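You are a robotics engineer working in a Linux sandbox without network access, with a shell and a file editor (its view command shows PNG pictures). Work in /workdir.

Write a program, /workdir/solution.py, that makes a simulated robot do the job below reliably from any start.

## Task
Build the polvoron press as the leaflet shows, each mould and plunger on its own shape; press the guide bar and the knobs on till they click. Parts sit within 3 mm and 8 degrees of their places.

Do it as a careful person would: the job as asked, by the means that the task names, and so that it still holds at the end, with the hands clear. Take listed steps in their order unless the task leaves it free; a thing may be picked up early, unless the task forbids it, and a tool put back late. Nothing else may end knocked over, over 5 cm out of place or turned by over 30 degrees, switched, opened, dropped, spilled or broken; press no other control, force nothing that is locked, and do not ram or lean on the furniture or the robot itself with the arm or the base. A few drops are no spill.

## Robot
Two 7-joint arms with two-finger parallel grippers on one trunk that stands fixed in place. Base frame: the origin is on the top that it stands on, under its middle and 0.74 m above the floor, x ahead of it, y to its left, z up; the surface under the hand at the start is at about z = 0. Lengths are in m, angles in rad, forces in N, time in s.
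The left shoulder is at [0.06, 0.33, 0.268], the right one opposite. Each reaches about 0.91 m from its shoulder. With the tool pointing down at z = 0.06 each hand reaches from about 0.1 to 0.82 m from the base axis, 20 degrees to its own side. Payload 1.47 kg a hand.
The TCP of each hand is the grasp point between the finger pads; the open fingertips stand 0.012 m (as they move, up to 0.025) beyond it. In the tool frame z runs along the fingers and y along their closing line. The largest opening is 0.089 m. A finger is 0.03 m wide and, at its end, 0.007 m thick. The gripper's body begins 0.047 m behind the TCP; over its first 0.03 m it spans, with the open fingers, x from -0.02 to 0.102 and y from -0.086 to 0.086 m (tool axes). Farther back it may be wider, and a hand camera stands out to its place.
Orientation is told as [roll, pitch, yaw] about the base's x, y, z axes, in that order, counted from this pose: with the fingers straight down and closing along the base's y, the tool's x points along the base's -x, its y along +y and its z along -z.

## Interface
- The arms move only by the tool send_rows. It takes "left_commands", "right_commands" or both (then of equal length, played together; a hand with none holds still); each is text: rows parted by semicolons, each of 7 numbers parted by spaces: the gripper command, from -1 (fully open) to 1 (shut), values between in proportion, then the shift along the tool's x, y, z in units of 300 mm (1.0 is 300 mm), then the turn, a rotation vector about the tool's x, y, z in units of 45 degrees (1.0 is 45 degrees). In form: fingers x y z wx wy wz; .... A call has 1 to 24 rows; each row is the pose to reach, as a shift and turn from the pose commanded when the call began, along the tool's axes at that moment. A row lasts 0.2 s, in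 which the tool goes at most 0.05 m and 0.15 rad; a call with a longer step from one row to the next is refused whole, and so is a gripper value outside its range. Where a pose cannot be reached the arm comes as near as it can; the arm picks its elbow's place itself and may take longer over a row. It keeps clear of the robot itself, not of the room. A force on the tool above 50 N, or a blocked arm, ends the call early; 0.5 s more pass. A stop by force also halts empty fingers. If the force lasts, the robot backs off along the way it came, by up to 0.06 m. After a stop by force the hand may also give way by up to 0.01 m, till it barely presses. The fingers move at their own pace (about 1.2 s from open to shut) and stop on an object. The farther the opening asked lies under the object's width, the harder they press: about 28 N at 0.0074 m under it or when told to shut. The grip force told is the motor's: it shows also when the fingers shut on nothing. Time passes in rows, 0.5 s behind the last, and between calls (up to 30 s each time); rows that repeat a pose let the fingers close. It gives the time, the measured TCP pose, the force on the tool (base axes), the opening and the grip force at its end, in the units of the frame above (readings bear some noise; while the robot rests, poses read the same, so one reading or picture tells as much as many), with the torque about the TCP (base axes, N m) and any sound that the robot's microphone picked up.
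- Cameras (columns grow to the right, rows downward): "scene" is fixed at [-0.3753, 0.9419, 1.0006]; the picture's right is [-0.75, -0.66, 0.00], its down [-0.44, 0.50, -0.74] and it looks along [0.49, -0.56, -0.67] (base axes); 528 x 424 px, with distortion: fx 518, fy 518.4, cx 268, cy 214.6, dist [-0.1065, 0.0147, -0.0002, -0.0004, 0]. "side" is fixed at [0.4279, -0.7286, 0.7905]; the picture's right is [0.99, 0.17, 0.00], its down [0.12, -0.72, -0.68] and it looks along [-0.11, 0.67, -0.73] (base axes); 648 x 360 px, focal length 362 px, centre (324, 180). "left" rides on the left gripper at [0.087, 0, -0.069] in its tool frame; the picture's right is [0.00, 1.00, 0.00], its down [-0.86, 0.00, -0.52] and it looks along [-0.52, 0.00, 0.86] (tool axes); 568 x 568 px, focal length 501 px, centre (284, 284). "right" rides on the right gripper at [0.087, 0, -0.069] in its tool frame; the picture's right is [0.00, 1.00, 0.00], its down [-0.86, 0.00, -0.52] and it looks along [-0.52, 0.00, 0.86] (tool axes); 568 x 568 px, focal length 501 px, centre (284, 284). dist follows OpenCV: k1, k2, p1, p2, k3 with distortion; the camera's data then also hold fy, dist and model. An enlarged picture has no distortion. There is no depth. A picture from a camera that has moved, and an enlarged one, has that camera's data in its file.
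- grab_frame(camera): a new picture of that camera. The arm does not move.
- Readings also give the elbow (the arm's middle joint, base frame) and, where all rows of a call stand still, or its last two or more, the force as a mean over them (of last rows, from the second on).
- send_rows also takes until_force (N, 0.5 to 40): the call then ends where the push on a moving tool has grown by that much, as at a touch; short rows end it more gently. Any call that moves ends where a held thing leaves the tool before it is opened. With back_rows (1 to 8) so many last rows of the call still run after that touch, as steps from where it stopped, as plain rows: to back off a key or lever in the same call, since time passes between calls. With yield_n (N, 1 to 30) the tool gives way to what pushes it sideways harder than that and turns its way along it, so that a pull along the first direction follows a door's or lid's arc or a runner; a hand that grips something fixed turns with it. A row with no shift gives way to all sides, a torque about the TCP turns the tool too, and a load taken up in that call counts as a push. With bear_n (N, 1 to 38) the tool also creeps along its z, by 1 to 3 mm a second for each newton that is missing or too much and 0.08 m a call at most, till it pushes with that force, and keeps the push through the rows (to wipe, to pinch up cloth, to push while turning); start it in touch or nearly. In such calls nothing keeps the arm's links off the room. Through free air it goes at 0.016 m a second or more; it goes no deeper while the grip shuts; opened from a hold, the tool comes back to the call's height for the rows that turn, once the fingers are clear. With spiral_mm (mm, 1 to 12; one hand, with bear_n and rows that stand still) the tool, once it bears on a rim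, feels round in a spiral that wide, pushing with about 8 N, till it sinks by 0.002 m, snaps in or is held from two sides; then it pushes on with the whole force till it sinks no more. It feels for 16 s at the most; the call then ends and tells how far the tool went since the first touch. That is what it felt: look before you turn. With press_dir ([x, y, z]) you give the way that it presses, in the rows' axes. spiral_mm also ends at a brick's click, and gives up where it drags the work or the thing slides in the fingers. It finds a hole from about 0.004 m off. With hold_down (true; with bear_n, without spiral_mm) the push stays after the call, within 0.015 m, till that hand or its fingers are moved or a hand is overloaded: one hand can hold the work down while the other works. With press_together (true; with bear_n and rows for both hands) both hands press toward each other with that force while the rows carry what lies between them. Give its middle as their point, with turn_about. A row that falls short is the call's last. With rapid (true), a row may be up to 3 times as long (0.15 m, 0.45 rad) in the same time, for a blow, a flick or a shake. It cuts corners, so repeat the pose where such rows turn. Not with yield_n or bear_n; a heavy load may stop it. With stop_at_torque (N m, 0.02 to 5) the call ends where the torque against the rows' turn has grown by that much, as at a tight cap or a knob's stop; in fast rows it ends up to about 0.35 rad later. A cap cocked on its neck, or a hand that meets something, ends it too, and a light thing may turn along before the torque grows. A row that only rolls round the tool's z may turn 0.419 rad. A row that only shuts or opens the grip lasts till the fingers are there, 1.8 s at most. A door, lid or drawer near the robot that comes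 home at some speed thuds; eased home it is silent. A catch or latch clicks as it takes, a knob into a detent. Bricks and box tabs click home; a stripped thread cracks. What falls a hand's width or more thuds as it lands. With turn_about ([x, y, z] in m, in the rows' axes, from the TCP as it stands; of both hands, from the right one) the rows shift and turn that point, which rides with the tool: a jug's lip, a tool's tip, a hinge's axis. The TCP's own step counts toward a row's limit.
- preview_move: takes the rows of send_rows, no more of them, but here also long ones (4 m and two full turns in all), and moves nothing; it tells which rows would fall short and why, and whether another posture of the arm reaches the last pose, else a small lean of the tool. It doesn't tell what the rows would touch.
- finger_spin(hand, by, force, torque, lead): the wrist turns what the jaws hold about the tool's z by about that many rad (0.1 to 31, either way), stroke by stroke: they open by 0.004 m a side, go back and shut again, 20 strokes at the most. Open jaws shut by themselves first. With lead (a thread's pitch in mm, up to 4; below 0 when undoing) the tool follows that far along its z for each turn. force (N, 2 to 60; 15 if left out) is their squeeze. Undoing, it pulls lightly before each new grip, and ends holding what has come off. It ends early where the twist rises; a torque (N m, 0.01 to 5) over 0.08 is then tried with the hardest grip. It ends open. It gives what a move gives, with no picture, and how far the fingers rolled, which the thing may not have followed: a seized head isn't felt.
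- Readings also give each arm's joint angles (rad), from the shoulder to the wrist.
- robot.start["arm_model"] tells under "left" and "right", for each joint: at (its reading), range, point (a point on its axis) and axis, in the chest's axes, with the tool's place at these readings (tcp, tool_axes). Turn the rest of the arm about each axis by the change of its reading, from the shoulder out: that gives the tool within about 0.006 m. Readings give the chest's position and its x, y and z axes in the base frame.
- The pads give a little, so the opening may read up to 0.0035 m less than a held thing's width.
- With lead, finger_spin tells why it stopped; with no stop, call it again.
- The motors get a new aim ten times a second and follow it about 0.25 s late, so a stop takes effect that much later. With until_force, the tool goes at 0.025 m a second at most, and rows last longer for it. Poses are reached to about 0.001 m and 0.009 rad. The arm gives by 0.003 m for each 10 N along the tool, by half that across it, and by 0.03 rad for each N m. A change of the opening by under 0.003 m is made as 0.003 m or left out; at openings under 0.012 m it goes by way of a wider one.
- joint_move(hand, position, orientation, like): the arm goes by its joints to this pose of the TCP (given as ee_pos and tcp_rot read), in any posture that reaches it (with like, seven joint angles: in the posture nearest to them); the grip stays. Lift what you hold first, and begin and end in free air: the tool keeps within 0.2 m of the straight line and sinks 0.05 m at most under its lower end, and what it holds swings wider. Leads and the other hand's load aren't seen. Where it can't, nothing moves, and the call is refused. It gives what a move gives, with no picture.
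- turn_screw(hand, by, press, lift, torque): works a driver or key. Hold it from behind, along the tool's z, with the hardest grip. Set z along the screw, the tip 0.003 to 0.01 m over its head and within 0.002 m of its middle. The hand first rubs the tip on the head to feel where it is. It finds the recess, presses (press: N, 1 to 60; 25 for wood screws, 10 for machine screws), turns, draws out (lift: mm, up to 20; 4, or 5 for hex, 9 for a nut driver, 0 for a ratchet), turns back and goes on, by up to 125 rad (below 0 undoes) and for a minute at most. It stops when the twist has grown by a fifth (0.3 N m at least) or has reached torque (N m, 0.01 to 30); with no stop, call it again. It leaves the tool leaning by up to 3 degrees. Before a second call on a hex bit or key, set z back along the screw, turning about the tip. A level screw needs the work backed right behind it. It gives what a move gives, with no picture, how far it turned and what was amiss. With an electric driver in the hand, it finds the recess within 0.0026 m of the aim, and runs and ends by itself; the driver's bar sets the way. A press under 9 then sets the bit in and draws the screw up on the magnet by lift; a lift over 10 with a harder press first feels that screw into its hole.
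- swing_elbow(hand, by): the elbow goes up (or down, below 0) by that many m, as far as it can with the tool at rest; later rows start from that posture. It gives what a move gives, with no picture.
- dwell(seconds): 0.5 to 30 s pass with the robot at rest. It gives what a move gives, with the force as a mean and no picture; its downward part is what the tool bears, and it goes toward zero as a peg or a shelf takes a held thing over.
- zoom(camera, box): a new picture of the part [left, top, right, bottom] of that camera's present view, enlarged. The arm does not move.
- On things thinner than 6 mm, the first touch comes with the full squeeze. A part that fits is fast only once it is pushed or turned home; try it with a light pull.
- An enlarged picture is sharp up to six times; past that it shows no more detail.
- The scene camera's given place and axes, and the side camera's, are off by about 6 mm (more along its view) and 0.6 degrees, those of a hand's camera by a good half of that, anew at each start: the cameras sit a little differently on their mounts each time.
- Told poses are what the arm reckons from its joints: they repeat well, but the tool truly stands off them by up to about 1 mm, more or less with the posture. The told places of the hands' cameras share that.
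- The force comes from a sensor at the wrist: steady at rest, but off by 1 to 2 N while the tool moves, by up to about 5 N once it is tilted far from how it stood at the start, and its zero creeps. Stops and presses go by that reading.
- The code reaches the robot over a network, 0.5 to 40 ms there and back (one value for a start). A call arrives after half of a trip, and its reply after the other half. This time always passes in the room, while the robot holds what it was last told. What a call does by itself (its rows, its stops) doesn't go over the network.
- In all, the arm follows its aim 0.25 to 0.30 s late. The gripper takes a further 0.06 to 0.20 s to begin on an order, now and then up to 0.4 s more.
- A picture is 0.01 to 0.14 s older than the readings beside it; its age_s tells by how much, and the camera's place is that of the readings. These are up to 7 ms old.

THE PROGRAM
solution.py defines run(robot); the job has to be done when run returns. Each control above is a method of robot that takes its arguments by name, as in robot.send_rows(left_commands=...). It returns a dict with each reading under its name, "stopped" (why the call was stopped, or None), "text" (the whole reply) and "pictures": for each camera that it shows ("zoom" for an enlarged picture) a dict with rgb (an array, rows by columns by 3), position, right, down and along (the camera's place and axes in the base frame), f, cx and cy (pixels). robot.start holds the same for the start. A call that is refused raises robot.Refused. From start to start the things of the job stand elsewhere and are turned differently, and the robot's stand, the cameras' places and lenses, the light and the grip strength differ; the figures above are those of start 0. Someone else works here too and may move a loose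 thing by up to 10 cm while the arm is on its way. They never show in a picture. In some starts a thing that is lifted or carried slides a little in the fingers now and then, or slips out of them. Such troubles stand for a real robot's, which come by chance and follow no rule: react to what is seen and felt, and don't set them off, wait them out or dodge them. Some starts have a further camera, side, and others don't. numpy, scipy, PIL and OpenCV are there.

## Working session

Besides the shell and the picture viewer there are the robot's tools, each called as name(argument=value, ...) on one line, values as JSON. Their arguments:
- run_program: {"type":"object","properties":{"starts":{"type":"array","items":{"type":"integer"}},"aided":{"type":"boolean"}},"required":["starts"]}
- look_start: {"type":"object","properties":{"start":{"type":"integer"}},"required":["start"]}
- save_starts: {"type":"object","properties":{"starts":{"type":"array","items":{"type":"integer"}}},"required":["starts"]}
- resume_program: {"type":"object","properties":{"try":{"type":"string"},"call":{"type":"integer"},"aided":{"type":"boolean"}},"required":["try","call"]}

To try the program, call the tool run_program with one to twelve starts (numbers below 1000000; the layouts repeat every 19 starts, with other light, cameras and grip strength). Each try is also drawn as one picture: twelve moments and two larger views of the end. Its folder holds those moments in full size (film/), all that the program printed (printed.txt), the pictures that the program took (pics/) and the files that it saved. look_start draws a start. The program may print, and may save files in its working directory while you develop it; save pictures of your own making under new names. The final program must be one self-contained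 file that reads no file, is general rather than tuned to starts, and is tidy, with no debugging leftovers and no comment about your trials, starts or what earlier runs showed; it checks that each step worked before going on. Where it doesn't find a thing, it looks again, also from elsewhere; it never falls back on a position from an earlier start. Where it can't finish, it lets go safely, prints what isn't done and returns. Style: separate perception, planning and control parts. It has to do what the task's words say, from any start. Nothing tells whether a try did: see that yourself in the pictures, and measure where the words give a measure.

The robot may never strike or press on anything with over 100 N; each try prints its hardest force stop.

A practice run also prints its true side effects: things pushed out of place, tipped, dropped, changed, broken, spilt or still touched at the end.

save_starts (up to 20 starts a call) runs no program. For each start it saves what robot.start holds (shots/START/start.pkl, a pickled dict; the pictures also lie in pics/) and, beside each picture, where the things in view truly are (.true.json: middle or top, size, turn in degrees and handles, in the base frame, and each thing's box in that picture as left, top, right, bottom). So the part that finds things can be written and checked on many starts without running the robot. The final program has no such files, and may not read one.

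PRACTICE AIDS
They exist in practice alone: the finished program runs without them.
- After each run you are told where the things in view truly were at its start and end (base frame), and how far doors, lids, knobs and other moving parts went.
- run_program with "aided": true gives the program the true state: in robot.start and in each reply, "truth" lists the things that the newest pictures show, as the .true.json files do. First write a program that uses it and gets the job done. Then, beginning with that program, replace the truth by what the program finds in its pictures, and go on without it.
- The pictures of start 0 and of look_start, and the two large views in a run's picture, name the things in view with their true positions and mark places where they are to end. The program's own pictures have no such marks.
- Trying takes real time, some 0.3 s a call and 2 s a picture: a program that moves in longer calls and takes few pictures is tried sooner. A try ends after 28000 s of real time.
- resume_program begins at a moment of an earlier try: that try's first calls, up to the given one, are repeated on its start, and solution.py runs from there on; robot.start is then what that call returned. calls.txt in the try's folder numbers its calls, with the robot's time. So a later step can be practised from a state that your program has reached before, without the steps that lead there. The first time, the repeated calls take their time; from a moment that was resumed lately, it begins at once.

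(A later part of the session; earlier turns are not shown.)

run_program(starts=[111,112,113,114,115,116,117,118,1010,2023,3036,4049])

```text
start 111: the program ran to its end; ended at 728 s after 591 calls; force stops 0; side effects: none; picture: runs/023_start111/film.png
truly, at the start (base frame, m): press bed middle [0.298, -0.114, 0.055], turned 149.0 degrees; round mould middle [0.439, 0.043, 0.012], turned 2.0 degrees; round plunger middle [0.222, -0.271, 0.039], turned -10.0 degrees; square mould middle [0.361, 0.118, 0.016], turned 160.0 degrees; square plunger middle [0.495, -0.258, 0.039], turned -14.0 degrees; oval mould middle [0.428, 0.166, 0.016], turned -179.0 degrees; oval plunger middle [0.245, -0.386, 0.043], turned 83.0 degrees; triangular mould middle [0.25, 0.223, 0.016], turned -102.0 degrees; triangular plunger middle [0.461, -0.428, 0.043], turned -107.0 degrees; six-sided mould middle [0.329, 0.225, 0.016], turned -66.0 degrees; six-sided plunger middle [0.356, -0.324, 0.043], turned 102.0 degrees; red knob middle [0.411, 0.288, 0.014], turned -90.0 degrees; blue knob middle [0.114, 0.22, 0.01], turned -34.0 degrees; yellow knob middle [0.467, 0.288, 0.014], turned -90.0 degrees; green knob middle [0.299, 0.288, 0.014], turned -90.0 degrees; purple knob middle [0.355, 0.288, 0.014], turned -90.0 degrees
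truly, at the end (base frame, m): press bed middle [0.298, -0.114, 0.055], turned 149.0 degrees; round mould middle [0.388, -0.168, 0.032], turned -31.0 degrees; round plunger middle [0.388, -0.168, 0.064], turned 95.0 degrees; square mould middle [0.343, -0.141, 0.032], turned 59.0 degrees; square plunger middle [0.343, -0.142, 0.064], turned 60.0 degrees; oval mould middle [0.298, -0.114, 0.032], turned 149.0 degrees; oval plunger middle [0.298, -0.115, 0.064], turned 149.0 degrees; triangular mould middle [0.257, -0.088, 0.032], turned -91.0 degrees; triangular plunger middle [0.257, -0.088, 0.064], turned -91.0 degrees; six-sided mould middle [0.209, -0.061, 0.032], turned -92.0 degrees; six-sided plunger middle [0.209, -0.061, 0.064], turned 148.0 degrees; red knob middle [0.388, -0.168, 0.103], turned -137.0 degrees; blue knob middle [0.343, -0.142, 0.103], turned -37.0 degrees; yellow knob middle [0.298, -0.115, 0.103], turned -150.0 degrees; green knob middle [0.253, -0.088, 0.103], turned -151.0 degrees; purple knob middle [0.209, -0.061, 0.103], turned -150.0 degrees
The press is built.

start 112: the program ran to its end; ended at 806 s after 657 calls; force stops 1, the hardest at 50 N; side effects: none; picture: runs/023_start112/film.png
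truly, at the start (base frame, m): press bed middle [0.366, -0.109, 0.055], turned -91.0 degrees; round mould middle [0.461, 0.228, 0.016], turned 78.0 degrees; round plunger middle [0.306, -0.402, 0.043], turned -130.0 degrees; square mould middle [0.233, 0.23, 0.016], turned 163.0 degrees; square plunger middle [0.304, -0.325, 0.043], turned -93.0 degrees; oval mould middle [0.473, 0.046, 0.012], turned -115.0 degrees; oval plunger middle [0.222, -0.362, 0.043], turned -49.0 degrees; triangular mould middle [0.243, 0.14, 0.016], turned -97.0 degrees; triangular plunger middle [0.259, -0.241, 0.039], turned 103.0 degrees; six-sided mould middle [0.49, 0.115, 0.016], turned -171.0 degrees; six-sided plunger middle [0.39, -0.397, 0.043], turned -159.0 degrees; red knob middle [0.411, 0.288, 0.014], turned -90.0 degrees; blue knob middle [0.056, 0.215, 0.01], turned -101.0 degrees; yellow knob middle [0.467, 0.288, 0.014], turned -90.0 degrees; green knob middle [0.299, 0.288, 0.014], turned -90.0 degrees; purple knob middle [0.355, 0.288, 0.014], turned -90.0 degrees
truly, at the end (base frame, m): press bed middle [0.366, -0.109, 0.055], turned -91.0 degrees; round mould middle [0.367, -0.005, 0.032], turned 77.0 degrees; round plunger middle [0.367, -0.005, 0.064], turned -70.0 degrees; square mould middle [0.366, -0.057, 0.032], turned 89.0 degrees; square plunger middle [0.367, -0.057, 0.064], turned -91.0 degrees; oval mould middle [0.366, -0.109, 0.032], turned -91.0 degrees; oval plunger middle [0.366, -0.109, 0.064], turned 90.0 degrees; triangular mould middle [0.369, -0.161, 0.032], turned -91.0 degrees; triangular plunger middle [0.363, -0.164, 0.064], turned 150.0 degrees; six-sided mould middle [0.365, -0.213, 0.032], turned 149.0 degrees; six-sided plunger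 middle [0.365, -0.213, 0.064], turned -150.0 degrees; red knob middle [0.367, -0.005, 0.103], turned -135.0 degrees; blue knob middle [0.367, -0.057, 0.103], turned -74.0 degrees; yellow knob middle [0.366, -0.109, 0.103], turned -129.0 degrees; green knob middle [0.365, -0.16, 0.103], turned -122.0 degrees; purple knob middle [0.365, -0.213, 0.103], turned -133.0 degrees
The yellow knob: it is not where it was.
The press is built.

start 113: the program ran to its end; ended at 867 s after 650 calls; force stops 0; side effects: none; picture: runs/023_start113/film.png
truly, at the start (base frame, m): press bed middle [0.316, -0.052, 0.055], turned -80.0 degrees; round mould middle [0.294, 0.183, 0.016], turned 61.0 degrees; round plunger middle [0.298, -0.364, 0.043], turned -69.0 degrees; square mould middle [0.16, 0.097, 0.012], turned -100.0 degrees; square plunger middle [0.436, -0.3, 0.043], turned -11.0 degrees; oval mould middle [0.273, 0.27, 0.016], turned 46.0 degrees; oval plunger middle [0.206, -0.378, 0.043], turned -24.0 degrees; triangular mould middle [0.424, 0.272, 0.016], turned -59.0 degrees; triangular plunger middle [0.189, -0.207, 0.039], turned 39.0 degrees; six-sided mould middle [0.184, 0.171, 0.016], turned -88.0 degrees; six-sided plunger middle [0.439, -0.194, 0.039], turned 27.0 degrees; red knob middle [0.361, 0.338, 0.014], turned -90.0 degrees; blue knob middle [0.161, 0.282, 0.014], turned 121.0 degrees; yellow knob middle [0.417, 0.338, 0.014], turned -90.0 degrees; green knob middle [0.249, 0.338, 0.014], turned -90.0 degrees; purple knob middle [0.305, 0.338, 0.014], turned -90.0 degrees
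truly, at the end (base frame, m): press bed middle [0.316, -0.052, 0.055], turned -80.0 degrees; round mould middle [0.297, 0.05, 0.032], turned 41.0 degrees; round plunger middle [0.297, 0.05, 0.064], turned -14.0 degrees; square mould middle [0.307, -0.001, 0.032], turned -80.0 degrees; square plunger middle [0.308, -0.001, 0.064], turned 11.0 degrees; oval mould middle [0.316, -0.053, 0.032], turned -80.0 degrees; oval plunger middle [0.317, -0.053, 0.064], turned 100.0 degrees; triangular mould middle [0.329, -0.103, 0.032], turned -80.0 degrees; triangular plunger middle [0.323, -0.101, 0.064], turned 40.0 degrees; six-sided mould middle [0.335, -0.155, 0.032], turned 41.0 degrees; six-sided plunger middle [0.336, -0.155, 0.064], turned 40.0 degrees; red knob middle [0.297, 0.05, 0.103], turned -140.0 degrees; blue knob middle [0.308, -0.001, 0.103], turned 98.0 degrees; yellow knob middle [0.317, -0.053, 0.103], turned -155.0 degrees; green knob middle [0.326, -0.104, 0.103], turned -155.0 degrees; purple knob middle [0.336, -0.155, 0.103], turned -155.0 degrees
The oval plunger: it slipped out of the fingers.
The press is built.

start 114: the program ran to its end; ended at 677 s after 571 calls; force stops 0; side effects: none; picture: runs/023_start114/film.png
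truly, at the start (base frame, m): press bed middle [0.337, 0.013, 0.055], turned 14.0 degrees; round mould middle [0.433, 0.235, 0.016], turned -144.0 degrees; round plunger middle [0.364, -0.173, 0.039], turned -155.0 degrees; square mould middle [0.256, 0.207, 0.016], turned -175.0 degrees; square plunger middle [0.462, -0.141, 0.039], turned -43.0 degrees; oval mould middle [0.447, 0.314, 0.016], turned 64.0 degrees; oval plunger middle [0.13, -0.206, 0.039], turned 77.0 degrees; triangular mould middle [0.344, 0.225, 0.016], turned -13.0 degrees; triangular plunger middle [0.44, -0.214, 0.043], turned 87.0 degrees; six-sided mould middle [0.269, 0.298, 0.016], turned 40.0 degrees; six-sided plunger middle [0.327, -0.275, 0.043], turned -12.0 degrees; red knob middle [0.411, 0.388, 0.014], turned -90.0 degrees; blue knob middle [0.221, 0.424, 0.014], turned -46.0 degrees; yellow knob middle [0.467, 0.388, 0.014], turned -90.0 degrees; green knob middle [0.299, 0.388, 0.014], turned -90.0 degrees; purple knob middle [0.355, 0.388, 0.014], turned -90.0 degrees
truly, at the end (base frame, m): press bed middle [0.337, 0.012, 0.055], turned 14.0 degrees; round mould middle [0.236, -0.012, 0.032], turned 170.0 degrees; round plunger middle [0.236, -0.011, 0.064], turned -126.0 degrees; square mould middle [0.287, 0.0, 0.032], turned -166.0 degrees; square plunger middle [0.287, 0.0, 0.064], turned 13.0 degrees; oval mould middle [0.337, 0.012, 0.032], turned 14.0 degrees; oval plunger middle [0.337, 0.012, 0.064], turned 13.0 degrees; triangular mould middle [0.392, 0.024, 0.032], turned -106.0 degrees; triangular plunger middle [0.386, 0.022, 0.064], turned 134.0 degrees; six-sided mould middle [0.439, 0.037, 0.032], turned -46.0 degrees; six-sided plunger middle [0.439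, 0.037, 0.064], turned 15.0 degrees; red knob middle [0.236, -0.011, 0.103], turned -166.0 degrees; blue knob middle [0.287, 0.0, 0.103], turned -120.0 degrees; yellow knob middle [0.337, 0.012, 0.103], turned -166.0 degrees; green knob middle [0.389, 0.025, 0.103], turned -151.0 degrees; purple knob middle [0.439, 0.037, 0.103], turned -136.0 degrees
The press is built.

start 115: the program ran to its end; ended at 721 s after 576 calls; force stops 0; side effects: none; picture: runs/023_start115/film.png
truly, at the start (base frame, m): press bed middle [0.348, -0.128, 0.055], turned -9.0 degrees; round mould middle [0.491, 0.143, 0.016], turned 74.0 degrees; round plunger middle [0.493, -0.455, 0.043], turned -31.0 degrees; square mould middle [0.228, 0.071, 0.016], turned 168.0 degrees; square plunger middle [0.471, -0.339, 0.043], turned -27.0 degrees; oval mould middle [0.376, 0.01, 0.012], turned -105.0 degrees; oval plunger middle [0.234, -0.493, 0.043], turned 53.0 degrees; triangular mould middle [0.242, -0.007, 0.012], turned -44.0 degrees; triangular plunger middle [0.338, -0.475, 0.043], turned 78.0 degrees; six-sided mould middle [0.31, 0.067, 0.016], turned 88.0 degrees; six-sided plunger middle [0.212, -0.295, 0.039], turned -68.0 degrees; red knob middle [0.411, 0.238, 0.014], turned -90.0 degrees; blue knob middle [0.256, 0.213, 0.014], turned -147.0 degrees; yellow knob middle [0.467, 0.238, 0.014], turned -90.0 degrees; green knob middle [0.299, 0.238, 0.014], turned -90.0 degrees; purple knob middle [0.355, 0.238, 0.014], turned -90.0 degrees
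truly, at the end (base frame, m): press bed middle [0.348, -0.128, 0.055], turned -9.0 degrees; round mould middle [0.245, -0.112, 0.032], turned 110.0 degrees; round plunger middle [0.245, -0.112, 0.064], turned 35.0 degrees; square mould middle [0.297, -0.12, 0.032], turned 172.0 degrees; square plunger middle [0.297, -0.12, 0.064], turned -7.0 degrees; oval mould middle [0.349, -0.128, 0.032], turned 171.0 degrees; oval plunger middle [0.349, -0.127, 0.064], turned 172.0 degrees; triangular mould middle [0.4, -0.132, 0.032], turned -8.0 degrees; triangular plunger middle [0.396, -0.138, 0.064], turned 112.0 degrees; six-sided mould middle [0.451, -0.143, 0.032], turned 51.0 degrees; six-sided plunger middle [0.451, -0.143, 0.064], turned 52.0 degrees; red knob middle [0.245, -0.112, 0.103], turned -144.0 degrees; blue knob middle [0.297, -0.12, 0.103], turned 171.0 degrees; yellow knob middle [0.349, -0.127, 0.103], turned -144.0 degrees; green knob middle [0.4, -0.137, 0.103], turned -129.0 degrees; purple knob middle [0.451, -0.143, 0.103], turned -128.0 degrees
The press is built.

start 116: the program ran to its end; ended at 679 s after 584 calls; force stops 0; side effects: none; picture: runs/023_start116/film.png
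truly, at the start (base frame, m): press bed middle [0.342, -0.103, 0.055], turned -92.0 degrees; round mould middle [0.478, 0.128, 0.016], turned 59.0 degrees; round plunger middle [0.46, -0.42, 0.043], turned -105.0 degrees; square mould middle [0.216, 0.055, 0.012], turned 26.0 degrees; square plunger middle [0.483, -0.244, 0.039], turned -161.0 degrees; oval mould middle [0.355, 0.208, 0.016], turned -53.0 degrees; oval plunger middle [0.175, -0.299, 0.039], turned 155.0 degrees; triangular mould middle [0.34, 0.107, 0.016], turned 77.0 degrees; triangular plunger middle [0.244, -0.436, 0.043], turned 16.0 degrees; six-sided mould middle [0.239, 0.197, 0.016], turned -124.0 degrees; six-sided plunger middle [0.394, -0.326, 0.043], turned 67.0 degrees; red knob middle [0.411, 0.288, 0.014], turned -90.0 degrees; blue knob middle [0.097, 0.2, 0.01], turned 47.0 degrees; yellow knob middle [0.467, 0.288, 0.014], turned -90.0 degrees; green knob middle [0.299, 0.288, 0.014], turned -90.0 degrees; purple knob middle [0.355, 0.288, 0.014], turned -90.0 degrees
truly, at the end (base frame, m): press bed middle [0.342, -0.103, 0.055], turned -92.0 degrees; round mould middle [0.345, 0.001, 0.032], turned 116.0 degrees; round plunger middle [0.346, 0.001, 0.064], turned -48.0 degrees; square mould middle [0.343, -0.052, 0.032], turned -2.0 degrees; square plunger middle [0.344, -0.052, 0.064], turned 178.0 degrees; oval mould middle [0.342, -0.104, 0.032], turned -92.0 degrees; oval plunger middle [0.342, -0.104, 0.064], turned -92.0 degrees; triangular mould middle [0.338, -0.152, 0.032], turned 28.0 degrees; triangular plunger middle [0.338, -0.152, 0.064], turned 28.0 degrees; six-sided mould middle [0.339, -0.208, 0.032], turned -32.0 degrees; six-sided plunger middle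 [0.339, -0.208, 0.064], turned 88.0 degrees; red knob middle [0.346, 0.001, 0.103], turned -137.0 degrees; blue knob middle [0.344, -0.052, 0.103], turned 62.0 degrees; yellow knob middle [0.342, -0.104, 0.103], turned -137.0 degrees; green knob middle [0.34, -0.155, 0.103], turned -137.0 degrees; purple knob middle [0.339, -0.208, 0.103], turned -151.0 degrees
The press is built.

start 117: the program ran to its end; ended at 750 s after 610 calls; force stops 0; side effects: none; picture: runs/023_start117/film.png
truly, at the start (base frame, m): press bed middle [0.315, -0.143, 0.055], turned -12.0 degrees; round mould middle [0.226, 0.035, 0.012], turned 172.0 degrees; round plunger middle [0.348, -0.439, 0.043], turned -167.0 degrees; square mould middle [0.389, 0.135, 0.016], turned -13.0 degrees; square plunger middle [0.412, -0.326, 0.043], turned -20.0 degrees; oval mould middle [0.48, 0.191, 0.016], turned -94.0 degrees; oval plunger middle [0.248, -0.314, 0.043], turned -15.0 degrees; triangular mould middle [0.275, 0.211, 0.016], turned 160.0 degrees; triangular plunger middle [0.437, -0.405, 0.043], turned 178.0 degrees; six-sided mould middle [0.483, 0.124, 0.016], turned 74.0 degrees; six-sided plunger middle [0.329, -0.368, 0.043], turned -151.0 degrees; red knob middle [0.411, 0.288, 0.014], turned -90.0 degrees; blue knob middle [0.132, 0.16, 0.01], turned 36.0 degrees; yellow knob middle [0.467, 0.288, 0.014], turned -90.0 degrees; green knob middle [0.299, 0.288, 0.014], turned -90.0 degrees; purple knob middle [0.355, 0.288, 0.014], turned -90.0 degrees
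truly, at the end (base frame, m): press bed middle [0.315, -0.143, 0.055], turned -12.0 degrees; round mould middle [0.213, -0.121, 0.032], turned 159.0 degrees; round plunger middle [0.213, -0.121, 0.064], turned -104.0 degrees; square mould middle [0.264, -0.132, 0.032], turned -13.0 degrees; square plunger middle [0.265, -0.132, 0.064], turned -12.0 degrees; oval mould middle [0.315, -0.143, 0.032], turned 168.0 degrees; oval plunger middle [0.315, -0.143, 0.064], turned -11.0 degrees; triangular mould middle [0.362, -0.155, 0.032], turned 108.0 degrees; triangular plunger middle [0.369, -0.157, 0.064], turned -132.0 degrees; six-sided mould middle [0.417, -0.165, 0.032], turned 48.0 degrees; six-sided plunger middle [0.417, -0.165, 0.064], turned -131.0 degrees; red knob middle [0.213, -0.121, 0.103], turned -163.0 degrees; blue knob middle [0.265, -0.132, 0.103], turned 38.0 degrees; yellow knob middle [0.315, -0.143, 0.103], turned -147.0 degrees; green knob middle [0.366, -0.154, 0.103], turned -131.0 degrees; purple knob middle [0.417, -0.165, 0.103], turned -133.0 degrees
The six-sided mould: it is not where it was.
The press is built.

start 118: the program ran to its end; ended at 753 s after 637 calls; force stops 0; side effects: none; picture: runs/023_start118/film.png
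truly, at the start (base frame, m): press bed middle [0.333, 0.197, 0.055], turned -168.0 degrees; round mould middle [0.465, 0.405, 0.016], turned 8.0 degrees; round plunger middle [0.333, -0.05, 0.043], turned -115.0 degrees; square mould middle [0.239, 0.501, 0.016], turned 16.0 degrees; square plunger middle [0.412, -0.031, 0.043], turned 18.0 degrees; oval mould middle [0.455, 0.332, 0.012], turned 68.0 degrees; oval plunger middle [0.125, -0.002, 0.039], turned 82.0 degrees; triangular mould middle [0.392, 0.413, 0.016], turned -79.0 degrees; triangular plunger middle [0.492, -0.068, 0.043], turned 120.0 degrees; six-sided mould middle [0.248, 0.331, 0.012], turned -55.0 degrees; six-sided plunger middle [0.259, 0.059, 0.039], turned -142.0 degrees; red knob middle [0.411, 0.588, 0.014], turned -90.0 degrees; blue knob middle [0.133, 0.625, 0.01], turned 61.0 degrees; yellow knob middle [0.467, 0.588, 0.014], turned -90.0 degrees; green knob middle [0.299, 0.588, 0.014], turned -90.0 degrees; purple knob middle [0.355, 0.588, 0.014], turned -90.0 degrees
truly, at the end (base frame, m): press bed middle [0.333, 0.197, 0.055], turned -168.0 degrees; round mould middle [0.434, 0.219, 0.032], turned -26.0 degrees; round plunger middle [0.435, 0.219, 0.064], turned -73.0 degrees; square mould middle [0.384, 0.208, 0.032], turned -78.0 degrees; square plunger middle [0.384, 0.208, 0.064], turned 13.0 degrees; oval mould middle [0.333, 0.197, 0.032], turned 14.0 degrees; oval plunger middle [0.334, 0.197, 0.064], turned -167.0 degrees; triangular mould middle [0.285, 0.189, 0.032], turned -48.0 degrees; triangular plunger middle [0.279, 0.187, 0.064], turned 72.0 degrees; six-sided mould middle [0.231, 0.175, 0.032], turned -108.0 degrees; six-sided plunger middle [0.231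, 0.175, 0.064], turned -108.0 degrees; red knob middle [0.435, 0.219, 0.103], turned -135.0 degrees; blue knob middle [0.384, 0.208, 0.103], turned -33.0 degrees; yellow knob middle [0.334, 0.197, 0.103], turned -153.0 degrees; green knob middle [0.283, 0.186, 0.103], turned -168.0 degrees; purple knob middle [0.231, 0.175, 0.103], turned -168.0 degrees
The press is built.

start 1010: the program ran to its end; ended at 720 s after 591 calls; force stops 0; side effects: none; picture: runs/023_start1010/film.png
truly, at the start (base frame, m): press bed middle [0.315, -0.143, 0.055], turned -12.0 degrees; round mould middle [0.226, 0.035, 0.012], turned 172.0 degrees; round plunger middle [0.348, -0.439, 0.043], turned -167.0 degrees; square mould middle [0.389, 0.135, 0.016], turned -13.0 degrees; square plunger middle [0.412, -0.326, 0.043], turned -20.0 degrees; oval mould middle [0.48, 0.191, 0.016], turned -94.0 degrees; oval plunger middle [0.248, -0.314, 0.043], turned -15.0 degrees; triangular mould middle [0.275, 0.211, 0.016], turned 160.0 degrees; triangular plunger middle [0.437, -0.405, 0.043], turned 178.0 degrees; six-sided mould middle [0.483, 0.124, 0.016], turned 74.0 degrees; six-sided plunger middle [0.329, -0.368, 0.043], turned -151.0 degrees; red knob middle [0.411, 0.288, 0.014], turned -90.0 degrees; blue knob middle [0.132, 0.16, 0.01], turned 36.0 degrees; yellow knob middle [0.467, 0.288, 0.014], turned -90.0 degrees; green knob middle [0.299, 0.288, 0.014], turned -90.0 degrees; purple knob middle [0.355, 0.288, 0.014], turned -90.0 degrees
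truly, at the end (base frame, m): press bed middle [0.315, -0.143, 0.055], turned -12.0 degrees; round mould middle [0.213, -0.121, 0.032], turned 161.0 degrees; round plunger middle [0.213, -0.121, 0.064], turned -104.0 degrees; square mould middle [0.264, -0.132, 0.032], turned -13.0 degrees; square plunger middle [0.264, -0.132, 0.064], turned -13.0 degrees; oval mould middle [0.315, -0.143, 0.032], turned 168.0 degrees; oval plunger middle [0.315, -0.144, 0.064], turned -12.0 degrees; triangular mould middle [0.362, -0.155, 0.032], turned 108.0 degrees; triangular plunger middle [0.369, -0.157, 0.064], turned -132.0 degrees; six-sided mould middle [0.417, -0.165, 0.032], turned 48.0 degrees; six-sided plunger middle [0.417, -0.166, 0.064], turned -132.0 degrees; red knob middle [0.213, -0.121, 0.103], turned -163.0 degrees; blue knob middle [0.264, -0.132, 0.103], turned 43.0 degrees; yellow knob middle [0.315, -0.144, 0.103], turned -146.0 degrees; green knob middle [0.366, -0.155, 0.103], turned -133.0 degrees; purple knob middle [0.417, -0.166, 0.103], turned -133.0 degrees
The press is built.

start 2023: the program ran to its end; ended at 739 s after 600 calls; force stops 0; side effects: none; picture: runs/023_start2023/film.png
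truly, at the start (base frame, m): press bed middle [0.351, -0.125, 0.055], turned -5.0 degrees; round mould middle [0.32, 0.205, 0.016], turned 174.0 degrees; round plunger middle [0.455, -0.248, 0.039], turned -132.0 degrees; square mould middle [0.24, 0.107, 0.016], turned -42.0 degrees; square plunger middle [0.488, -0.351, 0.043], turned -38.0 degrees; oval mould middle [0.245, 0.193, 0.016], turned -32.0 degrees; oval plunger middle [0.281, -0.365, 0.043], turned 56.0 degrees; triangular mould middle [0.444, 0.032, 0.012], turned 169.0 degrees; triangular plunger middle [0.469, -0.438, 0.043], turned -132.0 degrees; six-sided mould middle [0.36, 0.134, 0.016], turned -52.0 degrees; six-sided plunger middle [0.39, -0.334, 0.043], turned 39.0 degrees; red knob middle [0.411, 0.288, 0.014], turned -90.0 degrees; blue knob middle [0.117, 0.232, 0.01], turned 137.0 degrees; yellow knob middle [0.467, 0.288, 0.014], turned -90.0 degrees; green knob middle [0.299, 0.288, 0.014], turned -90.0 degrees; purple knob middle [0.355, 0.288, 0.014], turned -90.0 degrees
truly, at the end (base frame, m): press bed middle [0.352, -0.125, 0.055], turned -5.0 degrees; round mould middle [0.248, -0.115, 0.032], turned 137.0 degrees; round plunger middle [0.248, -0.115, 0.064], turned -92.0 degrees; square mould middle [0.3, -0.12, 0.032], turned -96.0 degrees; square plunger middle [0.3, -0.12, 0.064], turned -6.0 degrees; oval mould middle [0.352, -0.125, 0.032], turned -5.0 degrees; oval plunger middle [0.352, -0.125, 0.064], turned 175.0 degrees; triangular mould middle [0.4, -0.132, 0.032], turned 114.0 degrees; triangular plunger middle [0.407, -0.132, 0.064], turned -125.0 degrees; six-sided mould middle [0.456, -0.135, 0.032], turned -65.0 degrees; six-sided plunger middle [0.455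, -0.135, 0.064], turned 54.0 degrees; red knob middle [0.248, -0.115, 0.103], turned -154.0 degrees; blue knob middle [0.3, -0.12, 0.103], turned 131.0 degrees; yellow knob middle [0.352, -0.125, 0.103], turned -140.0 degrees; green knob middle [0.404, -0.13, 0.103], turned -141.0 degrees; purple knob middle [0.455, -0.135, 0.103], turned -141.0 degrees
The triangular mould: it is not where it was.
The press is built.

start 3036: the program ran to its end; ended at 761 s after 633 calls; force stops 0; side effects: none; picture: runs/023_start3036/film.png
truly, at the start (base frame, m): press bed middle [0.285, -0.105, 0.055], turned 74.0 degrees; round mould middle [0.433, 0.181, 0.016], turned -158.0 degrees; round plunger middle [0.287, -0.401, 0.043], turned 3.0 degrees; square mould middle [0.197, 0.207, 0.016], turned 109.0 degrees; square plunger middle [0.408, -0.419, 0.043], turned 49.0 degrees; oval mould middle [0.355, 0.21, 0.016], turned -30.0 degrees; oval plunger middle [0.201, -0.319, 0.043], turned 109.0 degrees; triangular mould middle [0.36, 0.107, 0.016], turned -74.0 degrees; triangular plunger middle [0.347, -0.409, 0.043], turned 156.0 degrees; six-sided mould middle [0.279, 0.221, 0.016], turned -75.0 degrees; six-sided plunger middle [0.301, -0.316, 0.043], turned -85.0 degrees; red knob middle [0.361, 0.288, 0.014], turned -90.0 degrees; blue knob middle [0.121, 0.177, 0.01], turned 29.0 degrees; yellow knob middle [0.417, 0.288, 0.014], turned -90.0 degrees; green knob middle [0.249, 0.288, 0.014], turned -90.0 degrees; purple knob middle [0.305, 0.288, 0.014], turned -90.0 degrees
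truly, at the end (base frame, m): press bed middle [0.285, -0.105, 0.055], turned 74.0 degrees; round mould middle [0.256, -0.205, 0.032], turned -129.0 degrees; round plunger middle [0.256, -0.205, 0.064], turned 62.0 degrees; square mould middle [0.271, -0.155, 0.032], turned 74.0 degrees; square plunger middle [0.271, -0.156, 0.064], turned 74.0 degrees; oval mould middle [0.285, -0.106, 0.032], turned -106.0 degrees; oval plunger middle [0.285, -0.106, 0.064], turned 74.0 degrees; triangular mould middle [0.303, -0.053, 0.032], turned -46.0 degrees; triangular plunger middle [0.301, -0.06, 0.064], turned -166.0 degrees; six-sided mould middle [0.314, -0.006, 0.032], turned -166.0 degrees; six-sided plunger middle [0.314, -0.006, 0.064], turned -46.0 degrees; red knob middle [0.256, -0.205, 0.103], turned -151.0 degrees; blue knob middle [0.271, -0.156, 0.103], turned 104.0 degrees; yellow knob middle [0.285, -0.106, 0.103], turned -150.0 degrees; green knob middle [0.3, -0.056, 0.103], turned -137.0 degrees; purple knob middle [0.314, -0.006, 0.103], turned -122.0 degrees
The purple knob: it is not where it was.
The blue knob: the fingers did not get it squarely.
The press is built.

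start 4049: the program ran to its end; ended at 810 s after 638 calls; force stops 0; side effects: none; picture: runs/023_start4049/film.png
truly, at the start (base frame, m): press bed middle [0.342, -0.103, 0.055], turned -92.0 degrees; round mould middle [0.478, 0.128, 0.016], turned 59.0 degrees; round plunger middle [0.46, -0.42, 0.043], turned -105.0 degrees; square mould middle [0.216, 0.055, 0.012], turned 26.0 degrees; square plunger middle [0.483, -0.244, 0.039], turned -161.0 degrees; oval mould middle [0.355, 0.208, 0.016], turned -52.0 degrees; oval plunger middle [0.175, -0.299, 0.039], turned 155.0 degrees; triangular mould middle [0.34, 0.107, 0.016], turned 77.0 degrees; triangular plunger middle [0.244, -0.436, 0.043], turned 16.0 degrees; six-sided mould middle [0.239, 0.197, 0.016], turned -124.0 degrees; six-sided plunger middle [0.394, -0.326, 0.043], turned 67.0 degrees; red knob middle [0.411, 0.288, 0.014], turned -90.0 degrees; blue knob middle [0.097, 0.2, 0.01], turned 47.0 degrees; yellow knob middle [0.467, 0.288, 0.014], turned -90.0 degrees; green knob middle [0.299, 0.288, 0.014], turned -90.0 degrees; purple knob middle [0.355, 0.288, 0.014], turned -90.0 degrees
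truly, at the end (base frame, m): press bed middle [0.342, -0.103, 0.055], turned -92.0 degrees; round mould middle [0.345, 0.001, 0.032], turned 117.0 degrees; round plunger middle [0.345, 0.001, 0.064], turned -48.0 degrees; square mould middle [0.344, -0.051, 0.032], turned -2.0 degrees; square plunger middle [0.344, -0.052, 0.064], turned -92.0 degrees; oval mould middle [0.342, -0.104, 0.032], turned -92.0 degrees; oval plunger middle [0.342, -0.104, 0.064], turned -91.0 degrees; triangular mould middle [0.339, -0.152, 0.032], turned 28.0 degrees; triangular plunger middle [0.339, -0.152, 0.064], turned 29.0 degrees; six-sided mould middle [0.339, -0.208, 0.032], turned -32.0 degrees; six-sided plunger middle [0.339, -0.208, 0.064], turned 28.0 degrees; red knob middle [0.345, 0.001, 0.103], turned -137.0 degrees; blue knob middle [0.344, -0.052, 0.103], turned 63.0 degrees; yellow knob middle [0.342, -0.104, 0.103], turned -136.0 degrees; green knob middle [0.341, -0.156, 0.103], turned -136.0 degrees; purple knob middle [0.339, -0.208, 0.103], turned -152.0 degrees
The triangular mould: it slipped out of the fingers.
The six-sided plunger: it slipped out of the fingers.
The press is built.
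```

```bash
cd /workdir; cp solution.py final_v1.py; head -3 runs/023_start4049/calls.txt | cut -c1-200; for d in runs/023_*; do echo -n "$(grep -c -i snap $d/calls.txt) "; done; echo; grep -n -i -E "left the tool|thud" runs/023_start4049/calls.txt | cut -c1-200; cat exp_drop.py; cat ex.sh; ls runs | sed 's/_start.*//' | uniq -c | tr '\n' ' '
```

```text
1 3.7 s joint_move
2 5.2 s joint_move
3 6.0 s send_rows
0 0 0 0 0 0 0 0 0 0 0 0 

def experiment(scene, arms, scout, fitter):
    """Drops parts from a tilted hand, then lets the program recover them."""
    import random
    rnd = random.Random(int(scene.bed[1, 3] * 1e6))
    for part in rnd.sample(scene.parts[5:10], 4) + rnd.sample(scene.parts[:5], 1) + rnd.sample(scene.parts[11:], 2):
        if part.pose is None and not scout.find(part): continue
        try:
            transfer = fitter.approach(part); load = fitter.pick(part, transfer.grip); arm = fitter.arm
            arm.move(shifted(arm.aim, UP * 0.1))
            tool = tool_pose(arm.aim[:3, 3], tool_yaw(arm.aim), rnd.uniform(0.5, 1.0))
            arm.move(tool); arm.move(at_height(tool, rnd.uniform(0.07, 0.1)))
            arm.open_to(0.06); arm.rest(2.0); arm.move(at_height(tool, 0.2))
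            for _ in range(5):
                ok = scout.find(part)
                t = _truth.get(part.name)
                log('EXP found', part.name, ok and ('t%d' % np.degrees(tilt_of(part.pose)), part.middle(part.pose).round(3) * 1000 - t[0]), 'truth', t[0], t[1])
                if not ok or tilt_of(part.pose) < 0.1: break
                try:
                    transfer = fitter.approach(part); load = fitter.pick(part, transfer.grip)
                    if scene.on_bed(*transfer.place[:2, 3]): fitter.set_down(load, fitter.easiest_place(load, fitter.planner(part).resting_places(np.eye(3))))
                    else: fitter.set_down(load, transfer.place)
                except Setback as e: log('EXP SETBACK', part.name, e)
        except Setback as e:
            log('EXP SETBACK', part.name, e); scout.find(part)
    scene.parts[:] = []
for d in "$@"; do echo "== $d"; grep -E "EXP|by joints|REFUSED| stop " $d/log.txt | grep -v "push on the tool\|changed by as much" | sed 's/array//g; s/  */ /g; s/EXP found //; s/^\[[0-9]*s /[/; s/\. / /g; s/\.\]/]/g' | cut -c1-130; done
      1 002       1 003       1 004       1 005       1 006       1 007       7 008       1 009       1 010       4 011      12 012       3 013       4 014       4 015       4 016      12 017       6 018       1 019       2 020       1 021      12 022      12 023 
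```

View /workdir/runs/023_start4049/film.png

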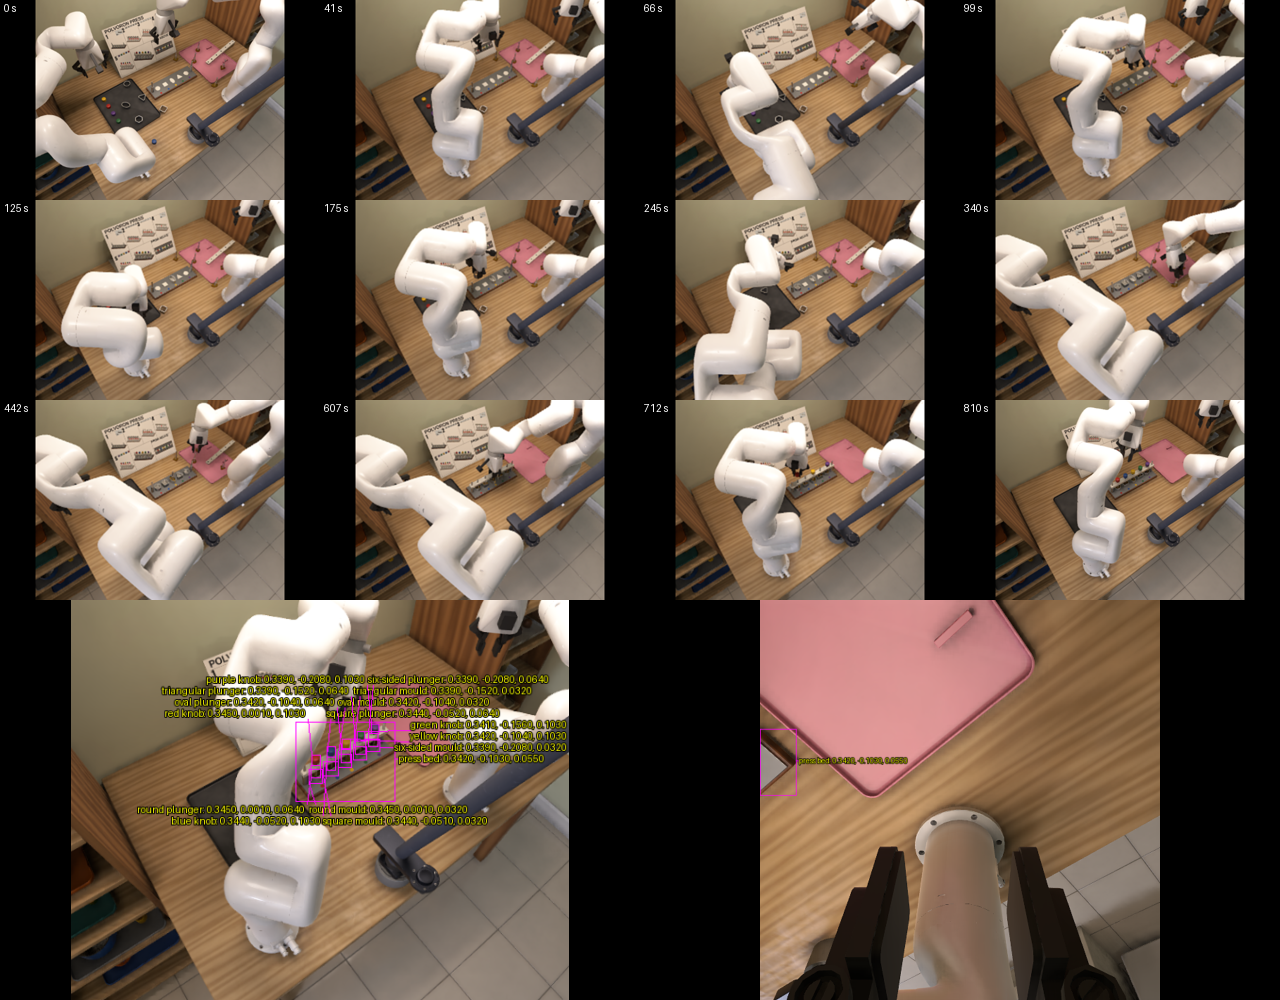

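```bash
cd /workdir; grep -h "EXP.*mould" runs/01[3-6]*/log.txt | sed 's/array//g; s/  */ /g; s/EXP found //' | cut -c1-140; grep -h -E "MOVED.*mould.*tilt [1-9]" runs/*/log.txt | cut -c1-120| head; grep -H "SETBACK.*slipped" runs/*/log.txt | sed 's/log.txt//; s/runs.//; s/SETBACK//; s/it slipped.*//' | tr '\n' ';'; python3 - <<'E'
import json,glob
f=sorted(glob.glob('/workdir/shots/0/*/*scene*.true.json')+glob.glob('/workdir/shots/0/*scene*.true.json'))[0]
d=json.load(open(f)); d=d if isinstance(d,list) else d.get('things',d)
print(); print([t for t in d if 'mould' in t['name']][0])
E
```

```text
[92s c97] triangular mould True (355.2 119.3 -0.5 y25.4 t0.9) [355.09 119.46 11.49] truth (([353., 116., 12.]), 180, 97)
[128s c125] square mould True (171.3 271.7 16.5 y46.6 t98.3) [183.16 271.83 14.71] truth (([336., 95., 21.]), 47, 125)
[128s c125] EXP SETBACK square mould there is no way to take it
[136s c136] square mould True (169.9 310.0 31.2 y44.8 t86.8) [181.87 310.12 31.87] truth (([336., 95., 21.]), 47, 136)
[159s c146] EXP SETBACK square mould it is not where it was
[165s c158] square mould True (173.2 288.0 19.9 y35.1 t100.8) [184.95 288.1 17.64] truth (([336., 95., 21.]), 47, 158)
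[176s c164] EXP SETBACK square mould it is not where it was
[181s c176] square mould True (171.8 390.7 25.4 y81.0 t99.9) [183.61 390.79 23.3 ] truth (([336., 95., 21.]), 47, 176)
[181s c176] EXP SETBACK square mould there is no way to take it
[100s c101] triangular mould True (273.2 122.8 3.1 y79.4 t0.2) [273.26 122.88 15.11] truth (([276., 126., 16.]), 0, 101)
[136s c131] square mould True (487.3 125.4 -7.4 y139.5 t1.8) [487.63 125.49 4.56] truth (([409., 102., 22.]), 90, 131)
[151s c155] round mould True (484.8 483.4 4.3 y9.7 t0.1) [484.78 483.46 16.27] truth (([485., 484., 16.]), 0, 155)
[180s c184] six-sided mould True (173.0 473.9 25.0 y43.7 t96.6) [184.87 473.95 23.59] truth (([372., 606., 25.]), 149, 184)
[192s c190] EXP SETBACK six-sided mould it is not where it was
[198s c202] six-sided mould True (171.7 588.5 12.6 y21.0 t86.8) [183.65 588.55 13.24] truth (([372., 606., 25.]), 149, 202)
[218s c214] EXP SETBACK six-sided mould the hand did not get to it
[222s c225] six-sided mould True (171.8 479.6 8.8 y49.1 t87.0) [183.8 479.6 9.45] truth (([372., 606., 25.]), 149, 225)
[240s c235] EXP SETBACK six-sided mould it is not where it was
[245s c247] six-sided mould True (171.7 478.5 10.9 y44.9 t96.5) [183.57 478.51 9.59] truth (([372., 606., 25.]), 149, 247)
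[256s c253] EXP SETBACK six-sided mould it is not where it was
[126s c114] EXP SETBACK six-sided mould the fingers did not get it squarely
[107s c99] EXP SETBACK six-sided mould it is not where it was
[259s c221] six-sided mould ('t98', ([-274., 272., 14.])) truth [491. 361. 16.] 0
[259s c221] EXP SETBACK six-sided mould there is no way to take it
[374s c318] six-sided mould ('t90', ([-171., 277., 13.])) truth [491. 361. 16.] 0
[380s c321] EXP SETBACK six-sided mould the hand did not get to it
[475s c396] six-sided mould ('t0', ([0., 1., 1.])) truth [491. 361. 16.] 0
[582s c475] oval mould ('t89', ([ 0., 2., -2.])) truth [470. 158. 16.] 90
[589s c480] EXP SETBACK oval mould it is not where it was
[681s c543] oval mould ('t90', ([-135., -31., 15.])) truth [470. 158. 16.] 90
[688s c549] EXP SETBACK oval mould it is not where it was
[729s c575] oval mould ('t88', ([ 0., 2., -1.])) truth [470. 158. 16.] 90
[744s c585] EXP SETBACK oval mould it is not where it was
[782s c611] oval mould ('t90', ([ 0., 1., -1.])) truth [470. 158. 16.] 90
[905s c693] oval mould ('t3', ([0., 2., 2.])) truth [305. 311. 16.] 180
[150s c144] six-sided mould ('t90', ([2., 0., 1.])) truth [396. 162. 23.] 90
[204s c183] six-sided mould ('t0', ([ 1., -1., -1.])) truth [281. 220. 16.] 0
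[250s c218] triangular mould ('t0', ([-2., -1., -2.])) truth [343. 147. 16.] 180
[115s c108] square mould ('t0', ([0., 1., 0.])) truth [395. 207. 16.] 180
[197s c171] triangular mould ('t89', ([ 0., 1., -3.])) truth [310. 116. 17.] 90
[261s c216] triangular mould ('t0', ([-2., -2., 0.])) truth [249. 228. 16.] 180
[159s c138] triangular mould ('t0', ([-3., 2., 0.])) truth [284. 237. 16.] 180
[292s c227] oval mould ('t90', ([ 1., 0., -1.])) truth [483. 12. 16.] 90
[303s c235] EXP SETBACK oval mould it is not where it was
[419s c303] oval mould ('t89', ([1., 1., 1.])) truth [469. -62. 16.] 90
[436s c315] EXP SETBACK oval mould the fingers did not get it squarely
[467s c334] oval mould ('t89', ([1., 1., 2.])) truth [469. -62. 16.] 90
[545s c383] oval mould ('t0', ([ 1., 0., -1.])) truth [239. 141. 16.] 0
[346s c258] oval mould ('t99', ([ -58., -197., -4.])) truth [462. 319. 28.] 90
[346s c258] EXP SETBACK oval mould there is no way to take it
[435s c312] oval mould ('t89', ([0., 1., 1.])) truth [462. 319. 28.] 90
[496s c351] oval mould ('t0', ([ 0., 1., -1.])) truth [445. 250. 16.] 0
[414s c292] EXP SETBACK triangular mould the hand did not get to it
[1311s c746] triangular mould ('t0', ([ 3., -4., 0.])) truth [326. 125. 16.] 180
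[487s c335] triangular mould ('t0', ([ 3., 0., -1.])) truth [354. 175. 16.] 0
[116s c112]    MOVED six-sided mould [305. 311.  16.] [404. 311.  28.] tilt 137
[85s c84]    MOVED triangular mould [335. 217.  59.] [353. 116.  12.] tilt 180
[119s c112]    MOVED square mould [269. 207. 120.] [336.  95.  21.] tilt 47
[126s c117]    MOVED square mould [400. 132.  53.] [409. 102.  22.] tilt 90
[172s c171]    MOVED six-sided mould [256. 493. 121.] [372. 606.  25.] tilt 149
[125s c112]    MOVED six-sided mould [291.  68.  65.] [347.  54.  16.] tilt 180
[167s c146]    MOVED square mould [242.  68.  58.] [259. 110.  22.] tilt 90
[148s c132]    MOVED square mould [251. 120.  60.] [362. 121.  22.] tilt 90
[116s c107]    MOVED round mould [460. 119.  62.] [449. 189.  16.] tilt 180
[161s c142]    MOVED triangular mould [320.  97.  26.] [316.  96.  23.] tilt 24
012_start44/:[271s c260]  six-sided plunger ;012_start45/:[311s c300]  round plunger ;012_start50/:[281s c269]  six-sided plunger ;012_start50/:[393s c375]  square plunger ;012_start52/:[117s c113]  six-sided mould ;013_start64/:[395s c355] EXP  triangular plunger ;015_start73/:[573s c434] EXP  round plunger ;015_start73/:[756s c571] EXP  round plunger ;017_start49/:[369s c301]  round plunger ;017_start55/:[250s c207]  triangular mould ;017_start77/:[453s c383]  guide bar ;017_start85/:[276s c230]  oval plunger ;017_start92/:[391s c318]  round plunger ;018_start77/:[278s c238]  oval plunger ;018_start77/:[417s c328]  round plunger ;018_start77/:[496s c388]  triangular plunger ;020_start55/:[685s c565]  guide bar ;022_start102/:[431s c358]  triangular plunger ;
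{'name': 'round mould', 'centre': [0.433, 0.235, 0.016], 'size': [0.038, 0.038, 0.024], 'yaw': -144.0, 'tilt': 0, 'foot_top_z': [0.004, 0.028], 'box': [206, 217, 220, 233]}
```

```bash
cd /workdir; grep -l "square mould ('t0'.*180" runs/01[3-6]*/log.txt; d=$(dirname $(grep -l "square mould ('t0'.*180" runs/01[3-6]*/log.txt)); ls $d | grep png | head -12 | tr '\n' ' '; grep -n -E "square mould|settle|sight " $d/log.txt | head -12 | cut -c1-150; ls $d/pics | awk -F_ '$1>=80 && $1<=108' | grep png | tr '\n' ' '
```

```text
runs/015_start73/log.txt
film.png v001_find.png v002_settle.png v003_settle.png v004_settle.png v005_find.png v006_find.png v007_settle.png v008_settle.png v009_settle.png v010_find.png v011_settle.png 13:[63s c60]     identify square mould 1.0 True (361.9 119.1 3.7 y69.5 t0.0)
22:[73s c73] survey [('oval mould', '(429.0 167.1 3.7 y0.9 t0.0)'), ('six-sided mould', '(329.9 226.1 3.7 y53.8 t0.0)'), ('round mould', '(439.7 44.0 
23:[73s c73] plan square mould left 1.04 (361.9 119.1 3.7 y69.5 t0.0) -110.0 -121.0 pitch [-0.  0.] (343.0 -139.9 20.1 y59.1 t0.2)
28:[92s c89]    MOVED square mould [364. 128.  60.] [395. 207.  16.] tilt 180
29:[99s c97]     sight 0.98 0.94 0.81 (395.1 207.8 3.8 y72.9 t0.3)
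30:[99s c98]     sight 0.93 0.89 0.84 (206.6 -17.5 41.9 y149.1 t89.5)
31:[99s c99]     sight 0.77 0.68 0.57 (407.4 204.5 16.1 y-109.6 t91.0)
32:[99s c100]     sight 0.89 0.74 0.7 (383.4 211.5 17.1 y72.8 t93.7)
33:[115s c108]     settle 0.95 0.98 0.68 3 (394.9 207.9 3.9 y72.8 t0.1)
34:[115s c108] EXP found square mould ('t0', array([0., 1., 0.])) truth [395. 207.  16.] 180
45:[145s c132]     sight 0.91 0.15 0.59 (203.1 -19.0 31.2 y40.9 t99.1)
46:[145s c133]     sight 0.45 0.11 0.39 (502.7 139.8 13.0 y145.3 t17.8)
083_left.png 084_zoom.png 090_zoom.png 093_zoom.png 
```

```bash
cd /workdir; d=runs/015_start73; ls $d/pics | grep png | awk -F_ '$1>=55 && $1<=84' | tr '\n' ' '; cat mg.py; python3 - <<'E'
import cv2,numpy as np,glob
d='/workdir/runs/015_start73/'
fs=[d+'v002_settle.png',d+'v003_settle.png',d+'v004_settle.png']+[f for f in sorted(glob.glob(d+'pics/*zoom.png')) if 58<=int(f.split('/')[-1][:3])<=84][-3:]
ims=[]
for f in fs:
    im=cv2.imread(f); ims.append(cv2.resize(im,(400,400),interpolation=cv2.INTER_AREA)); print(f[-20:],im.shape)
while len(ims)<6: ims.append(ims[0]*0)
cv2.imwrite('/workdir/view/a.png',np.vstack([np.hstack(ims[:3]),np.hstack(ims[3:])]))
E
```

```text
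055_zoom.png 056_zoom.png 057_zoom.png 058_zoom.png 059_zoom.png 060_zoom.png 061_zoom.png 062_zoom.png 067_left.png 068_zoom.png 069_zoom.png 070_zoom.png 071_zoom.png 072_zoom.png 073_zoom.png 074_zoom.png 076_zoom.png 077_zoom.png 083_left.png 084_zoom.png import sys,cv2,numpy as np
def mont(files,cols,size=None,out='view/a.png',label=True):
    ims=[]
    for f in files:
        im=cv2.imread(f) if isinstance(f,str) else f
        if size: im=cv2.resize(im,(size,int(size*im.shape[0]/im.shape[1])),interpolation=cv2.INTER_AREA)
        im=np.ascontiguousarray(im)
        if label and isinstance(f,str): cv2.putText(im,f.split('/')[-1][:-4],(4,16),0,0.5,(0,255,255),1)
        ims.append(im)
    H=max(i.shape[0] for i in ims);W=max(i.shape[1] for i in ims)
    ims=[cv2.copyMakeBorder(i,0,H-i.shape[0],0,W-i.shape[1],cv2.BORDER_CONSTANT) for i in ims]
    while len(ims)%cols: ims.append(np.zeros_like(ims[0]))
    cv2.imwrite(out,np.vstack([np.hstack(ims[i:i+cols]) for i in range(0,len(ims),cols)]))
if __name__=='__main__': mont(sys.argv[3:],int(sys.argv[1]),int(sys.argv[2]))
rt73/v002_settle.png (568, 568, 3)
rt73/v003_settle.png (568, 568, 3)
rt73/v004_settle.png (568, 568, 3)
73/pics/076_zoom.png (568, 568, 3)
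73/pics/077_zoom.png (568, 568, 3)
73/pics/084_zoom.png (568, 568, 3)
```

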